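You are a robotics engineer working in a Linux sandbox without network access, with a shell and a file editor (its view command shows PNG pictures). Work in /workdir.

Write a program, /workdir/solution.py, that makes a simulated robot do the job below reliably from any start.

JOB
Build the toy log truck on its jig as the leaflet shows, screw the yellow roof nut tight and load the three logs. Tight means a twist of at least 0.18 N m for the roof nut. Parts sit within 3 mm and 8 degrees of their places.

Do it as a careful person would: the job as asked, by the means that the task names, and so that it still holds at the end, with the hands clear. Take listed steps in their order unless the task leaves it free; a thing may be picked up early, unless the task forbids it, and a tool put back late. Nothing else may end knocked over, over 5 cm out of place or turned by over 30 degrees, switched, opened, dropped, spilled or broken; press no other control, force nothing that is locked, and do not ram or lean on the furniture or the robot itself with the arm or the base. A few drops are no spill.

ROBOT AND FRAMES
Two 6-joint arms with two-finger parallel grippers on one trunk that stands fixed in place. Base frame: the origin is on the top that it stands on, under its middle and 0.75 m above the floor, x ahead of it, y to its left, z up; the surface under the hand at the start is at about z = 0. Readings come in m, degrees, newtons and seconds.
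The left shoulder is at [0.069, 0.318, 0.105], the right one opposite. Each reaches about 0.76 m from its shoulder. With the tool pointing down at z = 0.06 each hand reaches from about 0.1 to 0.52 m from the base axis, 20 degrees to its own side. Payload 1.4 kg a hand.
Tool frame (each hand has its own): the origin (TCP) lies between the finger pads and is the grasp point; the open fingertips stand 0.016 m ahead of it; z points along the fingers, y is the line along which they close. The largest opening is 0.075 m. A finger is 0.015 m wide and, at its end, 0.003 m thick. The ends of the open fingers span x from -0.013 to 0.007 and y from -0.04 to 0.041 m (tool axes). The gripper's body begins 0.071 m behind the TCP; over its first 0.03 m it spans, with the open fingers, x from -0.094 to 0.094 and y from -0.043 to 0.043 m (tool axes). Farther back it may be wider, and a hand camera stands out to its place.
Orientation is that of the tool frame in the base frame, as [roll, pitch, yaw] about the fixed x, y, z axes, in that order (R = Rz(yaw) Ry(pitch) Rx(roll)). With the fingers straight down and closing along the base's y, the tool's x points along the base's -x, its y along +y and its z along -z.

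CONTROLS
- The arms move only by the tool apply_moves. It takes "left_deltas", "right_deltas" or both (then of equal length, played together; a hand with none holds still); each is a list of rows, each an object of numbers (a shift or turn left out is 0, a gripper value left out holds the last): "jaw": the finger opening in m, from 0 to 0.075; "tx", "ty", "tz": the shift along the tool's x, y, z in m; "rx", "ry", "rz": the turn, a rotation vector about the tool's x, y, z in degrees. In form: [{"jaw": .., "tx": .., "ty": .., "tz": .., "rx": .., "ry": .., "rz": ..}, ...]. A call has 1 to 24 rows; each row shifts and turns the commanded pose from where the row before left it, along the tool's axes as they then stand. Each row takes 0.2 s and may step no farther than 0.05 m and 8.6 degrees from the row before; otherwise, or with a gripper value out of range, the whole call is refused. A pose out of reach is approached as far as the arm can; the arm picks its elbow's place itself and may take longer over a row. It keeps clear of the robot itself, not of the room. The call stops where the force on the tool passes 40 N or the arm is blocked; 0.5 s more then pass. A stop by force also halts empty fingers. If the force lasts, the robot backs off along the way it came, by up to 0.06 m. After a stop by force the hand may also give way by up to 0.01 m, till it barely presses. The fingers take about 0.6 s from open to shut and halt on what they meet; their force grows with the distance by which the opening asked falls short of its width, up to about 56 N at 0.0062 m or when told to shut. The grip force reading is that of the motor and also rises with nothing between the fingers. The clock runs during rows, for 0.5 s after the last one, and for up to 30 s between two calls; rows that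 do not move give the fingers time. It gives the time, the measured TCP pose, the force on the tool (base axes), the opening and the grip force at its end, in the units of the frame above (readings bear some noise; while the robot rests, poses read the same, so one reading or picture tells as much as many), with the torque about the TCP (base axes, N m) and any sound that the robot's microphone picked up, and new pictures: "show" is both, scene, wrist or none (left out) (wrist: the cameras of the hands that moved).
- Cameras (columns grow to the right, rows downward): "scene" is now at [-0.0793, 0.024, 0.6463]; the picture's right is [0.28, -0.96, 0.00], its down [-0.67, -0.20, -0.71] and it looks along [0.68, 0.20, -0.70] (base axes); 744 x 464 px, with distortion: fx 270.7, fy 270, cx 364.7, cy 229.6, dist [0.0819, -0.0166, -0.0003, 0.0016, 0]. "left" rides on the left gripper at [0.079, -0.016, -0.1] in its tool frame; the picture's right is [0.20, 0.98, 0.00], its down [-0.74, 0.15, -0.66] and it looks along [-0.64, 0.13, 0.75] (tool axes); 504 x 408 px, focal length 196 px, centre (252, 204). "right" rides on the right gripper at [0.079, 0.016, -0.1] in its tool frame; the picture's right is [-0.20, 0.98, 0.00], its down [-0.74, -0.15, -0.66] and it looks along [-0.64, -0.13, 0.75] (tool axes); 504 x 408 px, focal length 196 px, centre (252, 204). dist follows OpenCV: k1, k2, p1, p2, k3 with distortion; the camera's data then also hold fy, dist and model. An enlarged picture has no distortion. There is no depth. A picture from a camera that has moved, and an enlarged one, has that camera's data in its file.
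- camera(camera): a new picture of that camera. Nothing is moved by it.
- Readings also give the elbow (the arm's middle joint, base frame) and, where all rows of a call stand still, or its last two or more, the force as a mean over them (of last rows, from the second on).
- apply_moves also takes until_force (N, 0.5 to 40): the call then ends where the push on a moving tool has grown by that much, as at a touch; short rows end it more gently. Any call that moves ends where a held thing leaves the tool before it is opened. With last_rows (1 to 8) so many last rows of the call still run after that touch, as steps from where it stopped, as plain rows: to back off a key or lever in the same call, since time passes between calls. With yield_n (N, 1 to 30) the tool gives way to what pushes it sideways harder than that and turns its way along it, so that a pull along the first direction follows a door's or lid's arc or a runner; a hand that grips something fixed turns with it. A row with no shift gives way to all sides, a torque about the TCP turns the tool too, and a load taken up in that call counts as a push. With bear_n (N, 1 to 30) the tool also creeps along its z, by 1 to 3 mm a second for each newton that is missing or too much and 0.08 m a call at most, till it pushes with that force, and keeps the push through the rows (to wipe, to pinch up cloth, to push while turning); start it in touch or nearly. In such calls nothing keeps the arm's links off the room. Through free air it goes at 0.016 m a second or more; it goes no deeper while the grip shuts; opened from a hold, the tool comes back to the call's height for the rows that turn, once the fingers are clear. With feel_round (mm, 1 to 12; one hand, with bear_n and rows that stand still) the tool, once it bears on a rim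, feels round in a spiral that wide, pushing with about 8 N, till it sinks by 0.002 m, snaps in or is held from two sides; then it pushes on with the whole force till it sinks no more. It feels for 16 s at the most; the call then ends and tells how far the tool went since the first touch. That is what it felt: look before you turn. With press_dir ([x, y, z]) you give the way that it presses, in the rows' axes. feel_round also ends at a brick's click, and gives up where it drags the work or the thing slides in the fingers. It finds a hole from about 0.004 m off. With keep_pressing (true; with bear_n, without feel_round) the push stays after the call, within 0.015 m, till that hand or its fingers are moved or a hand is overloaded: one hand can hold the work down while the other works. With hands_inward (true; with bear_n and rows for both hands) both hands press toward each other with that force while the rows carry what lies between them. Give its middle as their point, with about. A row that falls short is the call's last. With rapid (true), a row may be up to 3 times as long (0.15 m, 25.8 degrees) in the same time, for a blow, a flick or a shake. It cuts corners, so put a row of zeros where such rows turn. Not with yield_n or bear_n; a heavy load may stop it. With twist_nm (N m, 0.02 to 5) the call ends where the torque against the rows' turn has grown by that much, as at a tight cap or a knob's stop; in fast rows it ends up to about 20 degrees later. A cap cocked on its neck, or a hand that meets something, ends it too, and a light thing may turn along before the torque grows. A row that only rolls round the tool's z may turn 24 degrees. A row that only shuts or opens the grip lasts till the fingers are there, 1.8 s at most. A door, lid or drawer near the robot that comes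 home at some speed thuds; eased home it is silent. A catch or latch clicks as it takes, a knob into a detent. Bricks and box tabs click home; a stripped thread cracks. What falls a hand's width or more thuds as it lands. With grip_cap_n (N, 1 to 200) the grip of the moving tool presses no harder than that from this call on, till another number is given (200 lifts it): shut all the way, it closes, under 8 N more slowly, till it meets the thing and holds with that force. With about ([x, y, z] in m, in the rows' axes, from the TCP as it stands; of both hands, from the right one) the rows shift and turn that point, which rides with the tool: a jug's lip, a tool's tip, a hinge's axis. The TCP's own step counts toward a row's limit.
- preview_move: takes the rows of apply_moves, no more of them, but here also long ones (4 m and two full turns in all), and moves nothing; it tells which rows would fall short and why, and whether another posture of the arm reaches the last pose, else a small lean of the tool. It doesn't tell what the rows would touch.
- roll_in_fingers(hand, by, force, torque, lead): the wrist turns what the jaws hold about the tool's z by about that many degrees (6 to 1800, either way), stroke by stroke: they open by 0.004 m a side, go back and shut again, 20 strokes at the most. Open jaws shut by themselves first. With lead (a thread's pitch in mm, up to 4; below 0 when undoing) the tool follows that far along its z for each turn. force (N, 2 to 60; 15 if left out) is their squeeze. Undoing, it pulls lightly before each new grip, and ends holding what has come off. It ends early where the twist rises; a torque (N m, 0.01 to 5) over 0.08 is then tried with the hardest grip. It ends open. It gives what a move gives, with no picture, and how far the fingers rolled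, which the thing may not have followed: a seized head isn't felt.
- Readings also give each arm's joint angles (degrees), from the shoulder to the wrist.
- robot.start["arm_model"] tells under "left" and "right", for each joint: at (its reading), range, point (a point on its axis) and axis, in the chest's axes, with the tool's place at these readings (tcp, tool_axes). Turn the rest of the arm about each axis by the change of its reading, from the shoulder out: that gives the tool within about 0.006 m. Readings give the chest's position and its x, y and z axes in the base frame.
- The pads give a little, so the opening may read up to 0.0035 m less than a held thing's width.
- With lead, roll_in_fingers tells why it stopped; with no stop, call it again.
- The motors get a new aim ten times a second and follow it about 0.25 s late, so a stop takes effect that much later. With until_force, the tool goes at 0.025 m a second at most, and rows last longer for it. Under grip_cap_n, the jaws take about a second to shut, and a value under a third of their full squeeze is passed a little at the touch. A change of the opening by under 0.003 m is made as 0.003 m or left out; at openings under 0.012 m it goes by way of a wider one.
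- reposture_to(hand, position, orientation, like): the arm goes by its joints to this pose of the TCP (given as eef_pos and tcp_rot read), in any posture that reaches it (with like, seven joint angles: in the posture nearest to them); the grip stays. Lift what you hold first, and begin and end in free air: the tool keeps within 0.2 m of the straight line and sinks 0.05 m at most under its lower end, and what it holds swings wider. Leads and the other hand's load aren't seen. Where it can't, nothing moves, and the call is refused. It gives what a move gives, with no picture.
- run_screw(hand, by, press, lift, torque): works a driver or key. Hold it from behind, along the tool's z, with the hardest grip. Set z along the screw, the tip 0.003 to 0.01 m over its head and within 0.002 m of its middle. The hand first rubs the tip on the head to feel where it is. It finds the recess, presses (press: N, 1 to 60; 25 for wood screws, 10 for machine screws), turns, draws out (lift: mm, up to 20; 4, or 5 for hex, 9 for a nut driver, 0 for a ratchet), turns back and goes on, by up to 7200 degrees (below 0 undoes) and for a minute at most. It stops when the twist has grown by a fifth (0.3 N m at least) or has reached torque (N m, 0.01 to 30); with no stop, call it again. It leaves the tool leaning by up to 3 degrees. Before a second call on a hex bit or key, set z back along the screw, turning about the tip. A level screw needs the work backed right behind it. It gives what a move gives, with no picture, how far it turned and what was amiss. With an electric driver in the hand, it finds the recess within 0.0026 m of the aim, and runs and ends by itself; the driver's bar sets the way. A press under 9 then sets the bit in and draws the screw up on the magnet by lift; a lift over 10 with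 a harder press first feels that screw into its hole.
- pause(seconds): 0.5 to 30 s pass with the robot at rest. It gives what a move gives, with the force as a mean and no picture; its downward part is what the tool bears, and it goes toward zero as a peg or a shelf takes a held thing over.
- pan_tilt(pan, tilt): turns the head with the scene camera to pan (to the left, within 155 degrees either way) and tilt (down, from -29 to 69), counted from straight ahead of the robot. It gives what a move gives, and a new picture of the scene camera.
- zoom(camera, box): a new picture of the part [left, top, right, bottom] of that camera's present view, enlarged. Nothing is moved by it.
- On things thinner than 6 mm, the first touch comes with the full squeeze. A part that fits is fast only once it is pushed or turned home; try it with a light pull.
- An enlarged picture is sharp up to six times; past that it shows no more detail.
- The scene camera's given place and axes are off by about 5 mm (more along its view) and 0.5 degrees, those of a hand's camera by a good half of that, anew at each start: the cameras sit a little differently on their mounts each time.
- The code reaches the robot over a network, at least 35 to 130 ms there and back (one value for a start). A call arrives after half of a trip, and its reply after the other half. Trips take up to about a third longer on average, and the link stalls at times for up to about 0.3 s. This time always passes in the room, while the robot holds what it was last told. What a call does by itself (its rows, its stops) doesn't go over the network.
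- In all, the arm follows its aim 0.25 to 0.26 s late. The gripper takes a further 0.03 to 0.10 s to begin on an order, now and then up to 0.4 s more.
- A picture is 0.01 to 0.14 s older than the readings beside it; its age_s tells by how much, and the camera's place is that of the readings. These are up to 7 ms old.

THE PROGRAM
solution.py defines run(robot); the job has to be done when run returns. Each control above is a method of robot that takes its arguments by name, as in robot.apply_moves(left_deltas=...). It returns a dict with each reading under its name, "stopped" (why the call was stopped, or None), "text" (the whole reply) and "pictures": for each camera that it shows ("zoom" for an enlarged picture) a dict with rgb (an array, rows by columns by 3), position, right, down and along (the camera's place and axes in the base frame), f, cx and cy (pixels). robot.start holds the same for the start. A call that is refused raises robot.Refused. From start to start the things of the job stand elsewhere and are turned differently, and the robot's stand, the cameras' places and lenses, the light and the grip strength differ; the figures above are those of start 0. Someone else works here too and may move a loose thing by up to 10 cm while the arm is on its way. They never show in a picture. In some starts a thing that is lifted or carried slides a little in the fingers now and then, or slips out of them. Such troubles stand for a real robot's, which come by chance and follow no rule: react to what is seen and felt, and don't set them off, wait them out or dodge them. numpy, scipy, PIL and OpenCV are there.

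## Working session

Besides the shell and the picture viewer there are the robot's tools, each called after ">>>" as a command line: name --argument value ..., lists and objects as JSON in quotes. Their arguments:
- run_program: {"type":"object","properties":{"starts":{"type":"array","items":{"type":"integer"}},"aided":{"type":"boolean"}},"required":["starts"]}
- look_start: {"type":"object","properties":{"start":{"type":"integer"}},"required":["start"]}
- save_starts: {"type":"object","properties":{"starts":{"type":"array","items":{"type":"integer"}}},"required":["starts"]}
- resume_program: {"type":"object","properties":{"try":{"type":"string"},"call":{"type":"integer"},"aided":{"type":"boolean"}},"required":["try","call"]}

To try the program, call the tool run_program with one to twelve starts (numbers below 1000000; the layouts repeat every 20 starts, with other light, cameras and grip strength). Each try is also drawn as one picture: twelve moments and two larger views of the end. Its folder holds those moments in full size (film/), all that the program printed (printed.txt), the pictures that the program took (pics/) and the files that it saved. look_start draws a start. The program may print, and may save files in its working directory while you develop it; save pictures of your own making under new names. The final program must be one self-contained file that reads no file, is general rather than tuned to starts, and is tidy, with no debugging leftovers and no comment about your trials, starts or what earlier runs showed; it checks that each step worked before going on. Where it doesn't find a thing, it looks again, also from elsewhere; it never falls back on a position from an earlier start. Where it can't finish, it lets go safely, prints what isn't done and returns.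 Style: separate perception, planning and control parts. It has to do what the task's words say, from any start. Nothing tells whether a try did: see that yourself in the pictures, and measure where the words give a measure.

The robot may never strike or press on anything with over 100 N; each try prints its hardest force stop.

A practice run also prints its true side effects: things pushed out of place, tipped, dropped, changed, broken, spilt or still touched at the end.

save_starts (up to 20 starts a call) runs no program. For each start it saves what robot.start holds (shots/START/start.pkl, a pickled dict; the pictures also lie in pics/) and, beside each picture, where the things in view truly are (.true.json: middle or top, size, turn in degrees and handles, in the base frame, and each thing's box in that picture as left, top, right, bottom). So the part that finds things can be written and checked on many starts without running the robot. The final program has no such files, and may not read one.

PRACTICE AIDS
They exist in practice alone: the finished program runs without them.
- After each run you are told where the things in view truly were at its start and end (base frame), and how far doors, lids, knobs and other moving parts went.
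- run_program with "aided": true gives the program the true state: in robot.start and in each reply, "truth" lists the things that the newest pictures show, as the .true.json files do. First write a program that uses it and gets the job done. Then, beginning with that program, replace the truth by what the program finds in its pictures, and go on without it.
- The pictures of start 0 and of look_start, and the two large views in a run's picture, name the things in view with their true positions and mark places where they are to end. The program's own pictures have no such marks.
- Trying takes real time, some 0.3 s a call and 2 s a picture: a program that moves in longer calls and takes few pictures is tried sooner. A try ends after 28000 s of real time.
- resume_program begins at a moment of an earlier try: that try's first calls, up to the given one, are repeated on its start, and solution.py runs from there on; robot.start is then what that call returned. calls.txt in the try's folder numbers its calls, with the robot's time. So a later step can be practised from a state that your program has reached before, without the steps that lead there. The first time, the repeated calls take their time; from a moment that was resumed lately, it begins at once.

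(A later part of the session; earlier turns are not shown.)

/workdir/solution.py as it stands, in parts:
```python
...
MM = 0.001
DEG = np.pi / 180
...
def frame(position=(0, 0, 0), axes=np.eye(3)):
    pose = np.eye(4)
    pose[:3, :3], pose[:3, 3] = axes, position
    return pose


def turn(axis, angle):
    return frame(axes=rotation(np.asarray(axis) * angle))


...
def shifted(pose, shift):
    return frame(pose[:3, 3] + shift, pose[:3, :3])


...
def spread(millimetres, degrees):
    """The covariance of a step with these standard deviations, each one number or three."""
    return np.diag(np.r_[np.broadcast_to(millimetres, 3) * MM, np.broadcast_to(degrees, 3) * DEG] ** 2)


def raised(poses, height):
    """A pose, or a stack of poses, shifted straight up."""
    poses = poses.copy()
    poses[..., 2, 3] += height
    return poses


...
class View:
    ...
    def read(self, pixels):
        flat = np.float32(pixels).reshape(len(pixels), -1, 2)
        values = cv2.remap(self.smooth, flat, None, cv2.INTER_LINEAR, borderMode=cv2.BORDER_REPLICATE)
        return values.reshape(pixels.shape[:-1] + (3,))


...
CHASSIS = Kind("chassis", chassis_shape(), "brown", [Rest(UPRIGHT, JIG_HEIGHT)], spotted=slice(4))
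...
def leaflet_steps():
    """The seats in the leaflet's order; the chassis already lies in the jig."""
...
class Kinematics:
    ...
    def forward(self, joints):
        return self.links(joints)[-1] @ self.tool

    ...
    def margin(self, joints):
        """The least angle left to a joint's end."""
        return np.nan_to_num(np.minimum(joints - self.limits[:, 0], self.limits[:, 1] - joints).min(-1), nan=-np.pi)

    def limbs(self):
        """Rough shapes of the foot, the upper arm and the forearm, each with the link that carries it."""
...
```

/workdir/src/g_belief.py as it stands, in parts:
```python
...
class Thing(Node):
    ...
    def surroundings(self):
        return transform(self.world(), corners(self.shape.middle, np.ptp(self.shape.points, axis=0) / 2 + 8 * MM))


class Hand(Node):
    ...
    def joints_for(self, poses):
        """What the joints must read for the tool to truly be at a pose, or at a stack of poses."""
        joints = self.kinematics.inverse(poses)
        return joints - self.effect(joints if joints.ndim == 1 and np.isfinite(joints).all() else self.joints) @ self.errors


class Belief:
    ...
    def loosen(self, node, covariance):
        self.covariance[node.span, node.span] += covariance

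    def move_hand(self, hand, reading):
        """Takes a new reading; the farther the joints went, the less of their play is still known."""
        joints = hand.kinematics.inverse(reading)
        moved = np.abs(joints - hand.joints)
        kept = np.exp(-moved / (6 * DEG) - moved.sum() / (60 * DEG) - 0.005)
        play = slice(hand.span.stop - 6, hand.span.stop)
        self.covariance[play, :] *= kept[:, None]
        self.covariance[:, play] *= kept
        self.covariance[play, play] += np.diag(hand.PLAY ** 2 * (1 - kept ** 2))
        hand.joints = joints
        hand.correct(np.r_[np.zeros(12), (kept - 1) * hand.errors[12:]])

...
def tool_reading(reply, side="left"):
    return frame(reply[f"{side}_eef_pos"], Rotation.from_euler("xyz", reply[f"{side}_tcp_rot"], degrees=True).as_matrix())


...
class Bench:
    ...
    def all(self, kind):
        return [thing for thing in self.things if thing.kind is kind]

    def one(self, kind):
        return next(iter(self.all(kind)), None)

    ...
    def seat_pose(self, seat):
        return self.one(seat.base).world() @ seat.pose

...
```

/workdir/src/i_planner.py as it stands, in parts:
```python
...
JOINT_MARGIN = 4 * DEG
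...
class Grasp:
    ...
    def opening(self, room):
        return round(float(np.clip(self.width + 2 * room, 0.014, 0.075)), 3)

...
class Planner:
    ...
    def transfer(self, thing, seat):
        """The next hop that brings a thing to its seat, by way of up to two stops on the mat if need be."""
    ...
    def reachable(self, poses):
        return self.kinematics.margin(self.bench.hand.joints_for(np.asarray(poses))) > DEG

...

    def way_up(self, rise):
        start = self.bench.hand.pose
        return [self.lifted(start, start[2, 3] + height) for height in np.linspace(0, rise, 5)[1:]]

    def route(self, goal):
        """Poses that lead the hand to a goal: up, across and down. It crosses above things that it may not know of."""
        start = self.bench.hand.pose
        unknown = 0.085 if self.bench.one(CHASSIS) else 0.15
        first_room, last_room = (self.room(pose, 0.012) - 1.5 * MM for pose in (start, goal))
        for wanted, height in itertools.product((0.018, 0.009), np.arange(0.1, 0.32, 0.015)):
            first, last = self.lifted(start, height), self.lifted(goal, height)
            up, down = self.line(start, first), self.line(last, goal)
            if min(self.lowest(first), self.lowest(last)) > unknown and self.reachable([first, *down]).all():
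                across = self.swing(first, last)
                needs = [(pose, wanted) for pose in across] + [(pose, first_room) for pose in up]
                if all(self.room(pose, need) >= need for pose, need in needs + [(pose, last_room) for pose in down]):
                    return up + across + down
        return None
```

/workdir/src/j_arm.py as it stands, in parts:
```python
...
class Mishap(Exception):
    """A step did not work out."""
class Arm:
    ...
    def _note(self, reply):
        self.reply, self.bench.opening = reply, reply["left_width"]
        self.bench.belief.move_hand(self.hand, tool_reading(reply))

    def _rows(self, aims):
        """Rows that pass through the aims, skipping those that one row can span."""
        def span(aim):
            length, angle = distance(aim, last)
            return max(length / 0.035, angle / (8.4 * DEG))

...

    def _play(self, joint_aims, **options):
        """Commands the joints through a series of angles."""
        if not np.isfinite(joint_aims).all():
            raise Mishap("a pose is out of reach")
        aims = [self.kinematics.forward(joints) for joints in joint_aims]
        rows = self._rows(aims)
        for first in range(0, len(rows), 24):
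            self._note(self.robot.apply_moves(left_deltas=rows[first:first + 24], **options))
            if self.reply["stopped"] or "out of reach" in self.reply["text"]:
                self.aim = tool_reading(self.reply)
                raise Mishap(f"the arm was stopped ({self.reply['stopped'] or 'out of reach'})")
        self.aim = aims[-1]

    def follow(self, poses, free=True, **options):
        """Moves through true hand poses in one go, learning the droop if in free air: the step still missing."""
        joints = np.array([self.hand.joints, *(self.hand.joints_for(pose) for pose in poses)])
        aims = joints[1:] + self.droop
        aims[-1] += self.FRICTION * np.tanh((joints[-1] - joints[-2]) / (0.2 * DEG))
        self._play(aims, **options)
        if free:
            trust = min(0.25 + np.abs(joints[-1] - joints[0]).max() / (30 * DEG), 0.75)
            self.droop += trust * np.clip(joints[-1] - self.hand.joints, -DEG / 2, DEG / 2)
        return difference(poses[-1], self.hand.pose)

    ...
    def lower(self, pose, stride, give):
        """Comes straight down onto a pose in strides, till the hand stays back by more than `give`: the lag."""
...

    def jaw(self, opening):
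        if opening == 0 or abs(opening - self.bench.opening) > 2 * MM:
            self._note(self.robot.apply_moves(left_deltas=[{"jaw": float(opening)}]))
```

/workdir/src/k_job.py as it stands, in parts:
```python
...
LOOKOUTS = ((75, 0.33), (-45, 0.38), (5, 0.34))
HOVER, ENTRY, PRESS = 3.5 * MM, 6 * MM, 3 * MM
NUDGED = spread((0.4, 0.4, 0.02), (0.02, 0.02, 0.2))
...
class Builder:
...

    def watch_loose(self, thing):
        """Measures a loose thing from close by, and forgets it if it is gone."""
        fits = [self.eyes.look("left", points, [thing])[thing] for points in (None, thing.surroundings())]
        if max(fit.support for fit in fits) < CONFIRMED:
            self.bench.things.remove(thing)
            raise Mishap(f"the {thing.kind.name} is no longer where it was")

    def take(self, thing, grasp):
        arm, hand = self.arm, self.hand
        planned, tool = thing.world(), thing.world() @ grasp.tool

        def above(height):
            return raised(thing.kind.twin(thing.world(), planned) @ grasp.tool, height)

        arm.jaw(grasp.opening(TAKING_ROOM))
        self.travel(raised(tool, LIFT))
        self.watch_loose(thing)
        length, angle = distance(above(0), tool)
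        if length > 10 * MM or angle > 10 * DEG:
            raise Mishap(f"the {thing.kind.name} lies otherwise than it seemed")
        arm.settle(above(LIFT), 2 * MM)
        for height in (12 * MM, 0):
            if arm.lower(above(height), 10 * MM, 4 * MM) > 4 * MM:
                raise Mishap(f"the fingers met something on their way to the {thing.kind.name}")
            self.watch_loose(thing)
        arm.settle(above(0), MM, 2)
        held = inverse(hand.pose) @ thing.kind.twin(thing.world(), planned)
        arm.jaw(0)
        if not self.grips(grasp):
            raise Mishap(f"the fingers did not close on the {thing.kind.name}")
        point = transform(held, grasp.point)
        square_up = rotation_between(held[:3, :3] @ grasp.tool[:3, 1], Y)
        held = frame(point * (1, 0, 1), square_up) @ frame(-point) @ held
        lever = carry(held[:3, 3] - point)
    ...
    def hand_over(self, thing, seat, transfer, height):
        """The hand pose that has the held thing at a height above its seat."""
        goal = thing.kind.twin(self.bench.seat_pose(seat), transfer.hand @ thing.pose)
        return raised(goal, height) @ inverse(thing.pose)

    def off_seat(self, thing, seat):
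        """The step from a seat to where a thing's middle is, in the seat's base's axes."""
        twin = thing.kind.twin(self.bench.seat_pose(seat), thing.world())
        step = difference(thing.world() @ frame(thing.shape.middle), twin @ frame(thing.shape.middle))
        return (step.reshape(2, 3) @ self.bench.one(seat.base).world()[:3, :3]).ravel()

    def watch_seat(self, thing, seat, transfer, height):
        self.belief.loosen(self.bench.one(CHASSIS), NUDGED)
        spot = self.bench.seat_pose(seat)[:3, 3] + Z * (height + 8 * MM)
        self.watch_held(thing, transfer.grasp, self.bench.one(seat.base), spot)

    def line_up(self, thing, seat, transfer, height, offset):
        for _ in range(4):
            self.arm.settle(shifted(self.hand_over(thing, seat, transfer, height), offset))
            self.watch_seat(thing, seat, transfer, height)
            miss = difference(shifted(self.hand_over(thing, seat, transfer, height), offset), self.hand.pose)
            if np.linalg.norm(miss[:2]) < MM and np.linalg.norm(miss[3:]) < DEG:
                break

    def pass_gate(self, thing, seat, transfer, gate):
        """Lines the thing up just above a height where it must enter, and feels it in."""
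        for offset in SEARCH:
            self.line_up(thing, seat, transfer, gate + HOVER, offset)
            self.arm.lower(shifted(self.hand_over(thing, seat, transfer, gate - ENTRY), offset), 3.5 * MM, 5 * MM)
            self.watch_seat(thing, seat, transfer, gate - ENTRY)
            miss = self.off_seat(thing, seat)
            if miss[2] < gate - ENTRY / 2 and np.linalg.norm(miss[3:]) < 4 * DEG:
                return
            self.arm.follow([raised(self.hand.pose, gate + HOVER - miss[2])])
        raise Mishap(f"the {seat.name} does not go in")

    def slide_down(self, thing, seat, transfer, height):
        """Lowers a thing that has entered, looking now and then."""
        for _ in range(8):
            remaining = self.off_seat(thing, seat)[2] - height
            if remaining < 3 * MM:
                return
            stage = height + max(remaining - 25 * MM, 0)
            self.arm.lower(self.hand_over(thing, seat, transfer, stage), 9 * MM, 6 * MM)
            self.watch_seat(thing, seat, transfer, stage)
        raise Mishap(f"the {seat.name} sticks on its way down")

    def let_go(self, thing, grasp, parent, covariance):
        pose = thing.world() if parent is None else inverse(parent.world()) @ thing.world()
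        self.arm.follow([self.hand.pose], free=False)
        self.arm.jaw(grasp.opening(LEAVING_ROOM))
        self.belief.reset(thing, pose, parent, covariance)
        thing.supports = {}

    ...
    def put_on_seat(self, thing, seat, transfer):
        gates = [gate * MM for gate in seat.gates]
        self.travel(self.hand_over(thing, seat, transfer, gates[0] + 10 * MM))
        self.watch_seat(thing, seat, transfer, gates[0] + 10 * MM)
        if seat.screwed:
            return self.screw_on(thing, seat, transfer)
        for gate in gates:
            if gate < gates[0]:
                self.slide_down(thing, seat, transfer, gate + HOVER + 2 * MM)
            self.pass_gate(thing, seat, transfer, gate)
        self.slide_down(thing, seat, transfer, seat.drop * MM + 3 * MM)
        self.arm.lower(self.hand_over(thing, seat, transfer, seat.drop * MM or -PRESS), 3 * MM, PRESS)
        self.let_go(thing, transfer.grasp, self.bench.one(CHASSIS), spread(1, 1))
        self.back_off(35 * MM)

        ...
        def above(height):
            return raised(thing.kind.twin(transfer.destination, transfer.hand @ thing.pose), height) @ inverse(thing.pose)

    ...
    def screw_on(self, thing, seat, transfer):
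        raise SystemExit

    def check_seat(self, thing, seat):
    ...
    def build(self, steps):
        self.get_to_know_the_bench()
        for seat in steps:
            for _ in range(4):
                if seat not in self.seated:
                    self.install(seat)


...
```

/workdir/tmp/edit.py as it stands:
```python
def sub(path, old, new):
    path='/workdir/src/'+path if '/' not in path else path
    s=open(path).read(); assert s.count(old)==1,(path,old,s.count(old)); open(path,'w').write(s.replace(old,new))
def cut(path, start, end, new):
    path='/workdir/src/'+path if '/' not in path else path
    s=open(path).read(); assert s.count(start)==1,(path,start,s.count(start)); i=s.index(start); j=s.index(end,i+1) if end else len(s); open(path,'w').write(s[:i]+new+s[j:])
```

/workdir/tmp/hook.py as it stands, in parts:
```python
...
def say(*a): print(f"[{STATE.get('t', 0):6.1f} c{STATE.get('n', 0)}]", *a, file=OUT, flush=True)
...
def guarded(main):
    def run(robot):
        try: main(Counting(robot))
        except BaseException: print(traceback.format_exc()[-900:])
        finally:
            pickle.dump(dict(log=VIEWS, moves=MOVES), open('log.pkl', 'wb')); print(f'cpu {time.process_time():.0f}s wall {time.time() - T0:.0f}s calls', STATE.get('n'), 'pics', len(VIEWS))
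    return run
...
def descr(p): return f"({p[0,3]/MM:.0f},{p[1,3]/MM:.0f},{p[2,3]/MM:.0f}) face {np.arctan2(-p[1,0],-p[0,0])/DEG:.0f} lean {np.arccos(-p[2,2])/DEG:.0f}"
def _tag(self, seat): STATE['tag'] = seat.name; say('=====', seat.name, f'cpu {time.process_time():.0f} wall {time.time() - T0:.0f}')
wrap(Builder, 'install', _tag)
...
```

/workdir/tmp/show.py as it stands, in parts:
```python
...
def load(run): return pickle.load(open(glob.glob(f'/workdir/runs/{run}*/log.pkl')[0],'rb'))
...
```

View /workdir/tmp/m.png

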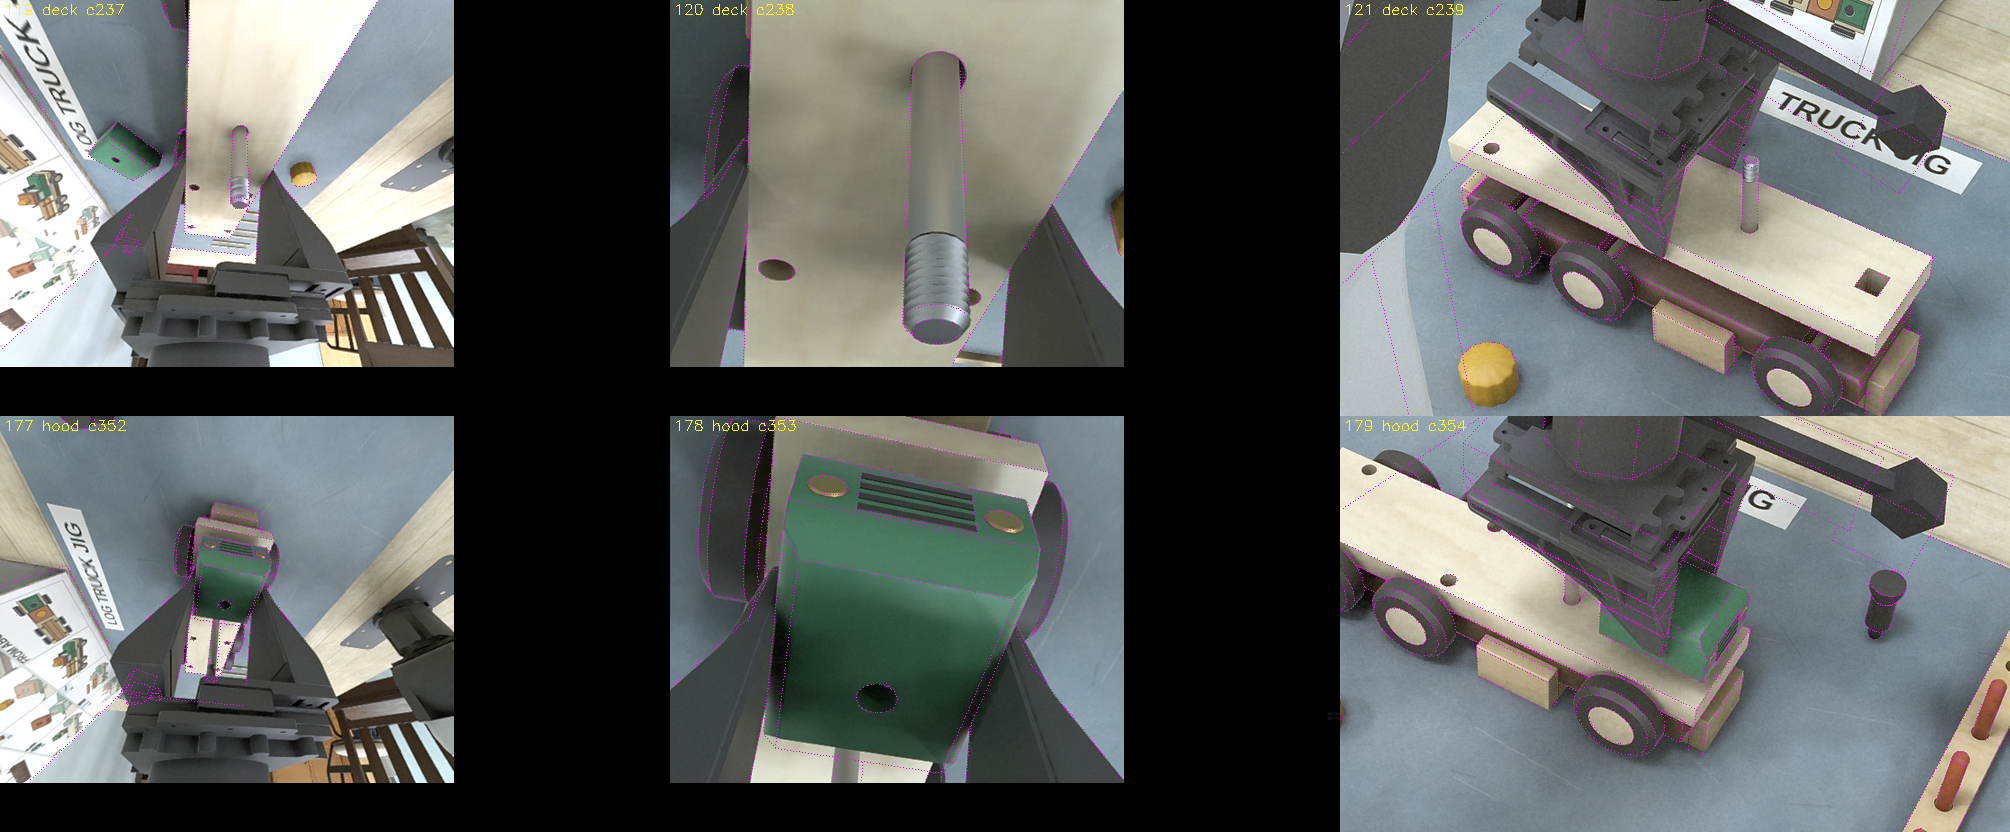

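```bash
cd /workdir && python - <<'E'
exec(open('/workdir/tmp/edit.py').read())
sub('i_planner.py','self.reachable([first, *down])','self.reachable([first, last, *down])')
sub('i_planner.py','''    def way_up(self''','''    def turned_about(self, pose, point, angles):
        return np.array([frame(point) @ turn(Z, angle) @ frame(-point) @ pose for angle in angles])

    def stroke(self, pose, point):
        """How far the hand can turn about the upright through a point: (clockwise, anticlockwise)."""
        limits = []
        for way in (-1, 1):
            angles = way * np.arange(0, 120, 4) * DEG
            joints = self.bench.hand.joints_for(raised(self.turned_about(pose, point, angles), 2 * MM))
            limits.append(angles[max(np.cumprod(self.kinematics.margin(joints) > JOINT_MARGIN).sum() - 1, 0)])
        return limits

    def way_up(self''')
sub('g_belief.py','''    def move_hand(self''','''    def shake(self, hand, angle):
        """Allows for the joints' giving way under a load."""
        play = slice(hand.span.stop - 6, hand.span.stop)
        self.covariance[play, play] += np.eye(6) * angle ** 2

    def move_hand(self''')
cut('j_arm.py','    def _play(','    def follow(','''    def _play(self, joint_aims, **options):
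        """Commands the joints through a series of angles."""
        if not np.isfinite(joint_aims).all():
            raise Mishap("a pose is out of reach")
        aims = [self.kinematics.forward(joints) for joints in joint_aims]
        rows = self._rows(aims)
        for first in range(0, len(rows), 24):
            self._note(self.robot.apply_moves(left_deltas=rows[first:first + 24], **options))
            if self.reply["stopped"] or "out of reach" in self.reply["text"]:
                self.aim = tool_reading(self.reply)
                if options and "twist" in self.reply["text"]:
                    return
                raise Mishap(f"the arm was stopped ({self.reply['stopped'] or 'out of reach'})")
        self.aim = aims[-1]

''')
sub('j_arm.py','''    def jaw(self''','''    def push(self, pose, most):
        """Commands the hand ever farther below a pose, by `most` at the most, till it gets there; then it eases off."""
        for depth in np.arange(4 * MM, most + MM, 4 * MM):
            if self.hand.pose[2, 3] - pose[2, 3] < MM:
                break
            self.follow([raised(pose, -depth)], free=False)
        self.ease(pose)

    def ease(self, pose):
        """Stops pressing: commands a pose at the height that the hand has."""
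        self.follow([raised(pose, self.hand.pose[2, 3] - pose[2, 3])], free=False)

    def jaw(self''')
sub('k_job.py','''        self.belief.loosen(self.bench.one(CHASSIS), NUDGED)
        spot =''','''        self.belief.loosen(self.bench.one(CHASSIS), NUDGED)
        self.belief.shake(self.hand, 0.12 * DEG)
        spot =''')
sub('k_job.py','''            self.arm.lower(shifted(self.hand_over(thing, seat, transfer, gate - ENTRY), offset), 3.5 * MM, 5 * MM)
''','''            inside = shifted(self.hand_over(thing, seat, transfer, gate - ENTRY), offset)
            if self.arm.lower(inside, 5 * MM, ENTRY) > 1.5 * MM:
                self.arm.push(inside, 8 * MM)
''')
sub('k_job.py','''            if miss[2] < gate - ENTRY / 2 and''','''            if miss[2] < gate - 4.5 * MM and''')
sub('k_job.py','3.5 * MM, 6 * MM, 3 * MM','3.0 * MM, 7 * MM, 4 * MM')
sub('k_job.py','''            self.arm.lower(self.hand_over(thing, seat, transfer, stage), 9 * MM, 6 * MM)''','''            self.arm.lower(self.hand_over(thing, seat, transfer, stage), 13 * MM, 8 * MM)''')
sub('k_job.py','''seat.drop * MM + 3 * MM)
        self.arm.lower(self.hand_over(thing, seat, transfer, seat.drop * MM or -PRESS), 3 * MM, PRESS)''','''seat.drop * MM + 8 * MM)
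        self.arm.lower(self.hand_over(thing, seat, transfer, seat.drop * MM or -PRESS), 8 * MM, 2 * PRESS)''')
sub('k_job.py','self.arm.follow([self.hand.pose], free=False)','self.arm.ease(self.hand.pose)')
sub('k_job.py','''        for height in (12 * MM, 0):
            if arm.lower(above(height), 10 * MM, 4 * MM) > 4 * MM:
                raise Mishap(f"the fingers met something on their way to the {thing.kind.name}")
            self.watch_loose(thing)
''','''        for height, points in ((11 * MM, None), (0, thing.surroundings())):
            if arm.lower(above(height), 15 * MM, 5 * MM) > 5 * MM:
                raise Mishap(f"the fingers met something on their way to the {thing.kind.name}")
            self.watch_loose(thing, points)
''')
sub('k_job.py','''        self.watch_loose(thing)
        length''','''        self.watch_loose(thing, None, thing.surroundings())
        length''')
sub('k_job.py','def watch_loose(self, thing):','def watch_loose(self, thing, *framings):')
sub('k_job.py','for points in (None, thing.surroundings())]','for points in framings]')
sub('k_job.py','''        raise SystemExit
''','''        arm, gate, grasp = self.arm, seat.gates[0] * MM, transfer.grasp
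        self.line_up(thing, seat, transfer, gate + HOVER, np.zeros(3))
        arm.lower(self.hand_over(thing, seat, transfer, gate - 6 * MM), 4 * MM, 6 * MM)
        self.watch_seat(thing, seat, transfer, gate)
        angle = 0.0
        for number in range(30):
            point, pose = self.bench.seat_pose(seat)[:3, 3], self.hand_over(thing, seat, transfer, self.off_seat(thing, seat)[2])
            last, first = self.planner.stroke(pose, point)
            say('stroke', last / DEG, first / DEG)
            if number:
                arm.ease(self.hand.pose)
                arm.jaw(grasp.opening(3.5 * MM))
                arm.follow(self.planner.turned_about(pose, point, np.linspace(angle, first, 30)[1:]))
                arm.jaw(0)
                angle = first
            angles = np.linspace(angle, last, 40)[1:]
            arm.follow(raised(self.planner.turned_about(pose, point, angles), -3 * MM), free=False, twist_nm=0.15)
            say('M', arm.reply['left_moment'], arm.reply['stopped'], arm.reply['text'][:200] if arm.reply['stopped'] else '')
            angle = last
            self.belief.loosen(thing, spread(0.5, 0.5))
            self.watch_seat(thing, seat, transfer, gate)
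            if arm.reply['stopped']:
                raise SystemExit
        raise SystemExit
''')
s=open('/workdir/tmp/hook.py').read()
s=s.replace("def _tag(self, seat): STATE['tag'] = seat.name; say(","""import io, base64, zlib
SHARED = {n: v for n, v in list(globals().items()) if isinstance(v, Kind)}; SHARED.update({n + '.shape': v.shape for n, v in list(SHARED.items())})
def freeze(b):
    ids = {id(v): n for n, v in SHARED.items()}; ids[id(b.arm.robot)] = 'robot'; f = io.BytesIO(); p = pickle.Pickler(f); p.persistent_id = lambda o: ids.get(id(o))
    lenses = {c: dict(l, rgb=np.zeros(l['rgb'].shape, 'u1')) for c, l in b.eyes.lenses.items()}
    p.dump(dict(bench=vars(b.bench) | dict(idle_hand=b.bench.idle_hand[1], limbs=None, kinematics=None, hand=None, belief=None, cameras=None, things=None), kin=vars(b.bench.kinematics), cov=b.belief.covariance,
                nodes=[(type(n).__name__, {k: (b.belief.nodes.index(v) if k == 'parent' and v is not None else v) for k, v in vars(n).items() if k != 'kinematics'}, n in b.bench.things) for n in b.belief.nodes],
                lenses=lenses, colours=b.eyes.mat_colours, arm={k: v for k, v in vars(b.arm).items() if k in ('aim', 'droop')}, seated={s.name: b.belief.nodes.index(t) for s, t in b.seated.items()}))
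    return zlib.compress(f.getvalue())
def thaw(blob, robot, steps):
    u = pickle.Unpickler(io.BytesIO(zlib.decompress(blob))); u.persistent_load = lambda n: robot if n == 'robot' else SHARED[n]; d = u.load()
    start = pickle.loads(zlib.decompress(base64.b64decode(START0))); real = robot.start; robot.start = start; b = Builder(robot); robot.start = real
    bench = b.bench; vars(bench.kinematics).update(d['kin']); bench.limbs = bench.kinematics.limbs(); bench.mount = d['bench']['mount']; bench.opening = d['bench']['opening']; bench.idle_hand = (bench.idle_hand[0], d['bench']['idle_hand'])
    nodes = b.belief.nodes
    for i, (cls, v, live) in enumerate(d['nodes']):
        if i >= len(nodes): nodes.append(Thing(v['kind'], v['pose']))
        vars(nodes[i]).update(v)
        if live: bench.things.append(nodes[i])
    for n in nodes: n.parent = None if n.parent is None else nodes[n.parent]
    b.belief.covariance = d['cov']; b.eyes.lenses = d['lenses']; b.eyes.mat_colours = d['colours']; vars(b.arm).update(d['arm']); b.arm.reply = real
    b.seated = {s: nodes[d['seated'][s.name]] for s in steps if s.name in d['seated']}
    return b
def _tag(self, seat): STATE['tag'] = seat.name; open(f"state_{STATE.get('n', 0)}.bin", 'wb').write(freeze(self)); say(""")
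open('/workdir/tmp/hook.py','w').write(s)
open('/workdir/tmp/resume.py','w').write('''# resume.py RUN CALL [extra.py...] -> builds solution.py that goes on from that state
import sys,glob,base64,pickle,zlib,subprocess,numpy as np
f=glob.glob(f'/workdir/runs/{sys.argv[1]}*/state_{sys.argv[2]}.bin')[0]
st=pickle.load(open('/workdir/shots/0/start.pkl','rb'))
for p in st['pictures'].values(): p['rgb']=np.zeros(p['rgb'].shape,'u1')
open('/workdir/tmp/resumed.py','w').write(f"""
START0 = {base64.b64encode(zlib.compress(pickle.dumps(st)))!r}
BLOB = {base64.b64encode(open(f,'rb').read())!r}
def main(robot):
    STATE['n'] = {sys.argv[2]}; steps = leaflet_steps(); b = thaw(base64.b64decode(BLOB), robot, steps); b.get_to_know_the_bench = lambda: None; b.build(steps)
run = guarded(main)
""")
subprocess.run(['/workdir/build.sh','tmp/hook.py','tmp/resumed.py',*sys.argv[3:]])
''')
E
./build.sh tmp/hook.py; wc -l runs/013_start0/calls.txt; tail -1 runs/013_start0/calls.txt
```

```text
2116 solution.py
472 runs/013_start0/calls.txt
472 391.0 s apply_moves
```

>>> run_program --starts '[0,1,4]'

```text
start 0: the program ran to its end; ended at 270 s after 294 calls; force stops 0; side effects: truck deck is still touched; picture: runs/014_start0/film.png
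truly, at the start (base frame, m): wheel set middle [0.262, 0.529, 0.035], turned -90.0 degrees; wheel set middle [0.262, 0.614, 0.035], turned -90.0 degrees; wheel set middle [0.262, 0.699, 0.035], turned -90.0 degrees; truck deck middle [0.377, 0.631, 0.019], turned -90.0 degrees; truck cab middle [0.482, 0.623, 0.043], turned 61.0 degrees; truck hood middle [0.449, 0.395, 0.025], turned 136.0 degrees; cab roof middle [0.472, 0.732, 0.019], turned -90.0 degrees; exhaust stack middle [0.44, 0.154, 0.033], turned -134.0 degrees; load stake middle [0.247, 0.08, 0.039], turned -90.0 degrees; load stake middle [0.297, 0.08, 0.039], turned -90.0 degrees; load stake middle [0.347, 0.08, 0.039], turned -90.0 degrees; load stake middle [0.397, 0.08, 0.039], turned -90.0 degrees; toy log middle [0.267, -0.032, 0.02], turned -148.0 degrees; toy log middle [0.337, -0.032, 0.02], turned -148.0 degrees; toy log middle [0.407, -0.032, 0.02], turned -147.0 degrees; roof nut middle [0.234, 0.382, 0.022], turned -67.0 degrees
truly, at the end (base frame, m): wheel set middle [0.342, 0.424, 0.036], turned -90.0 degrees; wheel set middle [0.342, 0.364, 0.036], turned -90.0 degrees; wheel set middle [0.344, 0.239, 0.036], turned 90.0 degrees; truck deck middle [0.342, 0.33, 0.071], turned -90.0 degrees; truck cab middle [0.482, 0.623, 0.043], turned 62.0 degrees; truck hood middle [0.449, 0.395, 0.025], turned 137.0 degrees; cab roof middle [0.472, 0.732, 0.019], turned -90.0 degrees; exhaust stack middle [0.44, 0.154, 0.033], turned -134.0 degrees; load stake middle [0.247, 0.08, 0.039], turned -90.0 degrees; load stake middle [0.297, 0.08, 0.039], turned -90.0 degrees; load stake middle [0.347, 0.08, 0.039], turned -90.0 degrees; load stake middle [0.397, 0.08, 0.039], turned -90.0 degrees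; toy log middle [0.267, -0.032, 0.02], turned 176.0 degrees; toy log middle [0.337, -0.032, 0.02], turned 174.0 degrees; toy log middle [0.407, -0.032, 0.02], turned 7.0 degrees; roof nut middle [0.234, 0.382, 0.022], turned -67.0 degrees
c294 v158 MISHAP deck slide_down: the deck sticks on its way down
^^^^^^^^^^^^^^^^^
  File "solution.py", line 2009, in run
    Builder(robot).build(leaflet_steps())
    ~~~~~~~~~~~~~~~~~~~~^^^^^^^^^^^^^^^^^
  File "solution.py", line 2005, in build
    self.install(seat)
    ~~~~~~~~~~~~^^^^^^
  File "solution.py", line 2075, in g
    try: r = f(self, *a, **k)
             ~^^^^^^^^^^^^^^^
  File "solution.py", line 1995, in install
    self.put_on_seat(thing, seat, transfer)
    ~~~~~~~~~~~~~~~~^^^^^^^^^^^^^^^^^^^^^^^
  File "solution.py", line 1926, in put_on_seat
    self.slide_down(thing, seat, transfer, seat.drop * MM + 8 * MM)
    ~~~~~~~~~~~~~~~^^^^^^^^^^^^^^^^^^^^^^^^^^^^^^^^^^^^^^^^^^^^^^^^
  File "solution.py", line 2075, in g
    try: r = f(self, *a, **k)
             ~^^^^^^^^^^^^^^^
  File "solution.py", line 1904, in slide_down
    raise Mishap(f"the {seat.name} sticks on its way down")
<run_path>.Mishap: the deck sticks on its way down

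cpu 76s wall 397s calls 294 pics 158

start 1: the program ran to its end; ended at 667 s after 575 calls; force stops 0; side effects: truck nut is still touched; picture: runs/014_start1/film.png
truly, at the start (base frame, m): wheel set middle [0.262, 0.529, 0.035], turned -90.0 degrees; wheel set middle [0.262, 0.614, 0.035], turned -90.0 degrees; wheel set middle [0.262, 0.699, 0.035], turned -90.0 degrees; truck deck middle [0.37, 0.661, 0.019], turned 87.0 degrees; truck cab middle [0.441, 0.37, 0.043], turned -1.0 degrees; truck hood middle [0.486, 0.44, 0.025], turned -5.0 degrees; cab roof middle [0.492, 0.645, 0.019], turned -11.0 degrees; exhaust stack middle [0.462, 0.129, 0.033], turned 177.0 degrees; load stake middle [0.247, 0.08, 0.039], turned -90.0 degrees; load stake middle [0.297, 0.08, 0.039], turned -90.0 degrees; load stake middle [0.347, 0.08, 0.039], turned -90.0 degrees; load stake middle [0.397, 0.08, 0.039], turned -90.0 degrees; toy log middle [0.267, -0.032, 0.02], turned -151.0 degrees; toy log middle [0.337, -0.032, 0.02], turned -150.0 degrees; toy log middle [0.407, -0.032, 0.02], turned -148.0 degrees; roof nut middle [0.271, 0.184, 0.022], turned -90.0 degrees
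truly, at the end (base frame, m): wheel set middle [0.343, 0.425, 0.036], turned -91.0 degrees; wheel set middle [0.342, 0.366, 0.036], turned -91.0 degrees; wheel set middle [0.342, 0.24, 0.036], turned 89.0 degrees; truck deck middle [0.342, 0.331, 0.051], turned -91.0 degrees; truck cab middle [0.341, 0.291, 0.091], turned -1.0 degrees; truck hood middle [0.341, 0.232, 0.073], turned -90.0 degrees; cab roof middle [0.341, 0.291, 0.118], turned -91.0 degrees; exhaust stack middle [0.462, 0.129, 0.033], turned 177.0 degrees; load stake middle [0.247, 0.08, 0.039], turned -90.0 degrees; load stake middle [0.297, 0.08, 0.039], turned -90.0 degrees; load stake middle [0.347, 0.08, 0.039], turned -90.0 degrees; load stake middle [0.397, 0.08, 0.039], turned -90.0 degrees; toy log middle [0.267, -0.032, 0.02], turned 180.0 degrees; toy log middle [0.337, -0.032, 0.02], turned 180.0 degrees; toy log middle [0.407, -0.032, 0.02], turned 0.0 degrees; roof nut middle [0.342, 0.29, 0.137], turned 7.0 degrees
c575 v253 MISHAP roof nut follow: the arm was stopped (stopped in row 9 (left hand): the torque grew by the amount asked; the commanded pose is now the measured one)
    ~~~~~~~~~~~~~^^^^^^^^^^^^^^^^^^^^^^^
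  File "solution.py", line 1961, in screw_on
    arm.follow(raised(self.planner.turned_about(pose, point, angles), -3 * MM), free=False, twist_nm=0.15)
    ~~~~~~~~~~^^^^^^^^^^^^^^^^^^^^^^^^^^^^^^^^^^^^^^^^^^^^^^^^^^^^^^^^^^^^^^^^^^^^^^^^^^^^^^^^^^^^^^^^^^^^
  File "solution.py", line 2075, in g
    try: r = f(self, *a, **k)
             ~^^^^^^^^^^^^^^^
  File "solution.py", line 1698, in follow
    self._play(aims, **options)
    ~~~~~~~~~~^^^^^^^^^^^^^^^^^
  File "solution.py", line 2046, in play
    try: _play(self, joint_aims, **k)
         ~~~~~^^^^^^^^^^^^^^^^^^^^^^^
  File "solution.py", line 1690, in _play
    raise Mishap(f"the arm was stopped ({self.reply['stopped'] or 'out of reach'})")
<run_path>.Mishap: the arm was stopped (stopped in row 9 (left hand): the torque grew by the amount asked; the commanded pose is now the measured one)

cpu 103s wall 1047s calls 575 pics 253

start 4: the program ran to its end; ended at 162 s after 152 calls; force stops 0; side effects: none; picture: runs/014_start4/film.png
truly, at the start (base frame, m): wheel set middle [0.262, 0.529, 0.035], turned -90.0 degrees; wheel set middle [0.262, 0.614, 0.035], turned -90.0 degrees; wheel set middle [0.262, 0.699, 0.035], turned -90.0 degrees; truck deck middle [0.377, 0.631, 0.019], turned -90.0 degrees; truck cab middle [0.423, 0.441, 0.043], turned -114.0 degrees; truck hood middle [0.472, 0.631, 0.025], turned -90.0 degrees; cab roof middle [0.486, 0.716, 0.019], turned 95.0 degrees; exhaust stack middle [0.453, -0.052, 0.033], turned 109.0 degrees; load stake middle [0.247, 0.08, 0.039], turned -90.0 degrees; load stake middle [0.297, 0.08, 0.039], turned -90.0 degrees; load stake middle [0.347, 0.08, 0.039], turned -90.0 degrees; load stake middle [0.397, 0.08, 0.039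], turned -90.0 degrees; toy log middle [0.267, -0.032, 0.02], turned -152.0 degrees; toy log middle [0.337, -0.032, 0.02], turned -151.0 degrees; toy log middle [0.407, -0.032, 0.02], turned -150.0 degrees; roof nut middle [0.236, 0.3, 0.022], turned 167.0 degrees
truly, at the end (base frame, m): wheel set middle [0.343, 0.425, 0.036], turned -90.0 degrees; wheel set middle [0.342, 0.365, 0.036], turned -90.0 degrees; wheel set middle [0.341, 0.24, 0.036], turned 90.0 degrees; truck deck middle [0.377, 0.631, 0.019], turned -90.0 degrees; truck cab middle [0.424, 0.441, 0.043], turned -113.0 degrees; truck hood middle [0.472, 0.631, 0.025], turned -90.0 degrees; cab roof middle [0.486, 0.716, 0.019], turned 95.0 degrees; exhaust stack middle [0.453, -0.052, 0.033], turned 109.0 degrees; load stake middle [0.247, 0.08, 0.039], turned -90.0 degrees; load stake middle [0.297, 0.08, 0.039], turned -90.0 degrees; load stake middle [0.347, 0.08, 0.039], turned -90.0 degrees; load stake middle [0.397, 0.08, 0.039], turned -90.0 degrees; toy log middle [0.267, -0.032, 0.02], turned -173.0 degrees; toy log middle [0.337, -0.032, 0.02], turned -171.0 degrees; toy log middle [0.407, -0.032, 0.02], turned -151.0 degrees; roof nut middle [0.236, 0.3, 0.022], turned 167.0 degrees
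c152 v76 MISHAP deck install: the deck cannot be gripped where it lies
Traceback (most recent call last):
  File "solution.py", line 2063, in run
    try: main(Counting(robot))
         ~~~~^^^^^^^^^^^^^^^^^
  File "solution.py", line 2009, in run
    Builder(robot).build(leaflet_steps())
    ~~~~~~~~~~~~~~~~~~~~^^^^^^^^^^^^^^^^^
  File "solution.py", line 2005, in build
    self.install(seat)
    ~~~~~~~~~~~~^^^^^^
  File "solution.py", line 2075, in g
    try: r = f(self, *a, **k)
             ~^^^^^^^^^^^^^^^
  File "solution.py", line 1991, in install
    raise Mishap(f"the {seat.name} cannot be gripped where it lies")
<run_path>.Mishap: the deck cannot be gripped where it lies

cpu 54s wall 223s calls 152 pics 76
```

```bash
cd /workdir; ls; wc -l src/*.py; ls runs | tail -8; cat build.sh
```

```text
backup
build.sh
pics
runs
shots
solution.py
src
start0
tmp
  118 src/a_geometry.py
  179 src/b_shapes.py
  282 src/c_edges.py
  277 src/d_parts.py
   84 src/e_detect.py
   86 src/f_kinematics.py
  199 src/g_belief.py
  169 src/h_eyes.py
  243 src/i_planner.py
   98 src/j_arm.py
  274 src/k_job.py
 2009 total
010_start1
011_start0
011_start1
012_start1
013_start0
014_start0
014_start1
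014_start4
#!/bin/sh
# ./build.sh            -> final solution.py ;  ./build.sh tmp/x.py ... -> with dev hooks appended
cd /workdir && cat src/*.py "$@" > tmp/candidate.py && (cd tmp && python -c "import runpy; runpy.run_path('candidate.py')['run']") && cp tmp/candidate.py solution.py && wc -l solution.py
```

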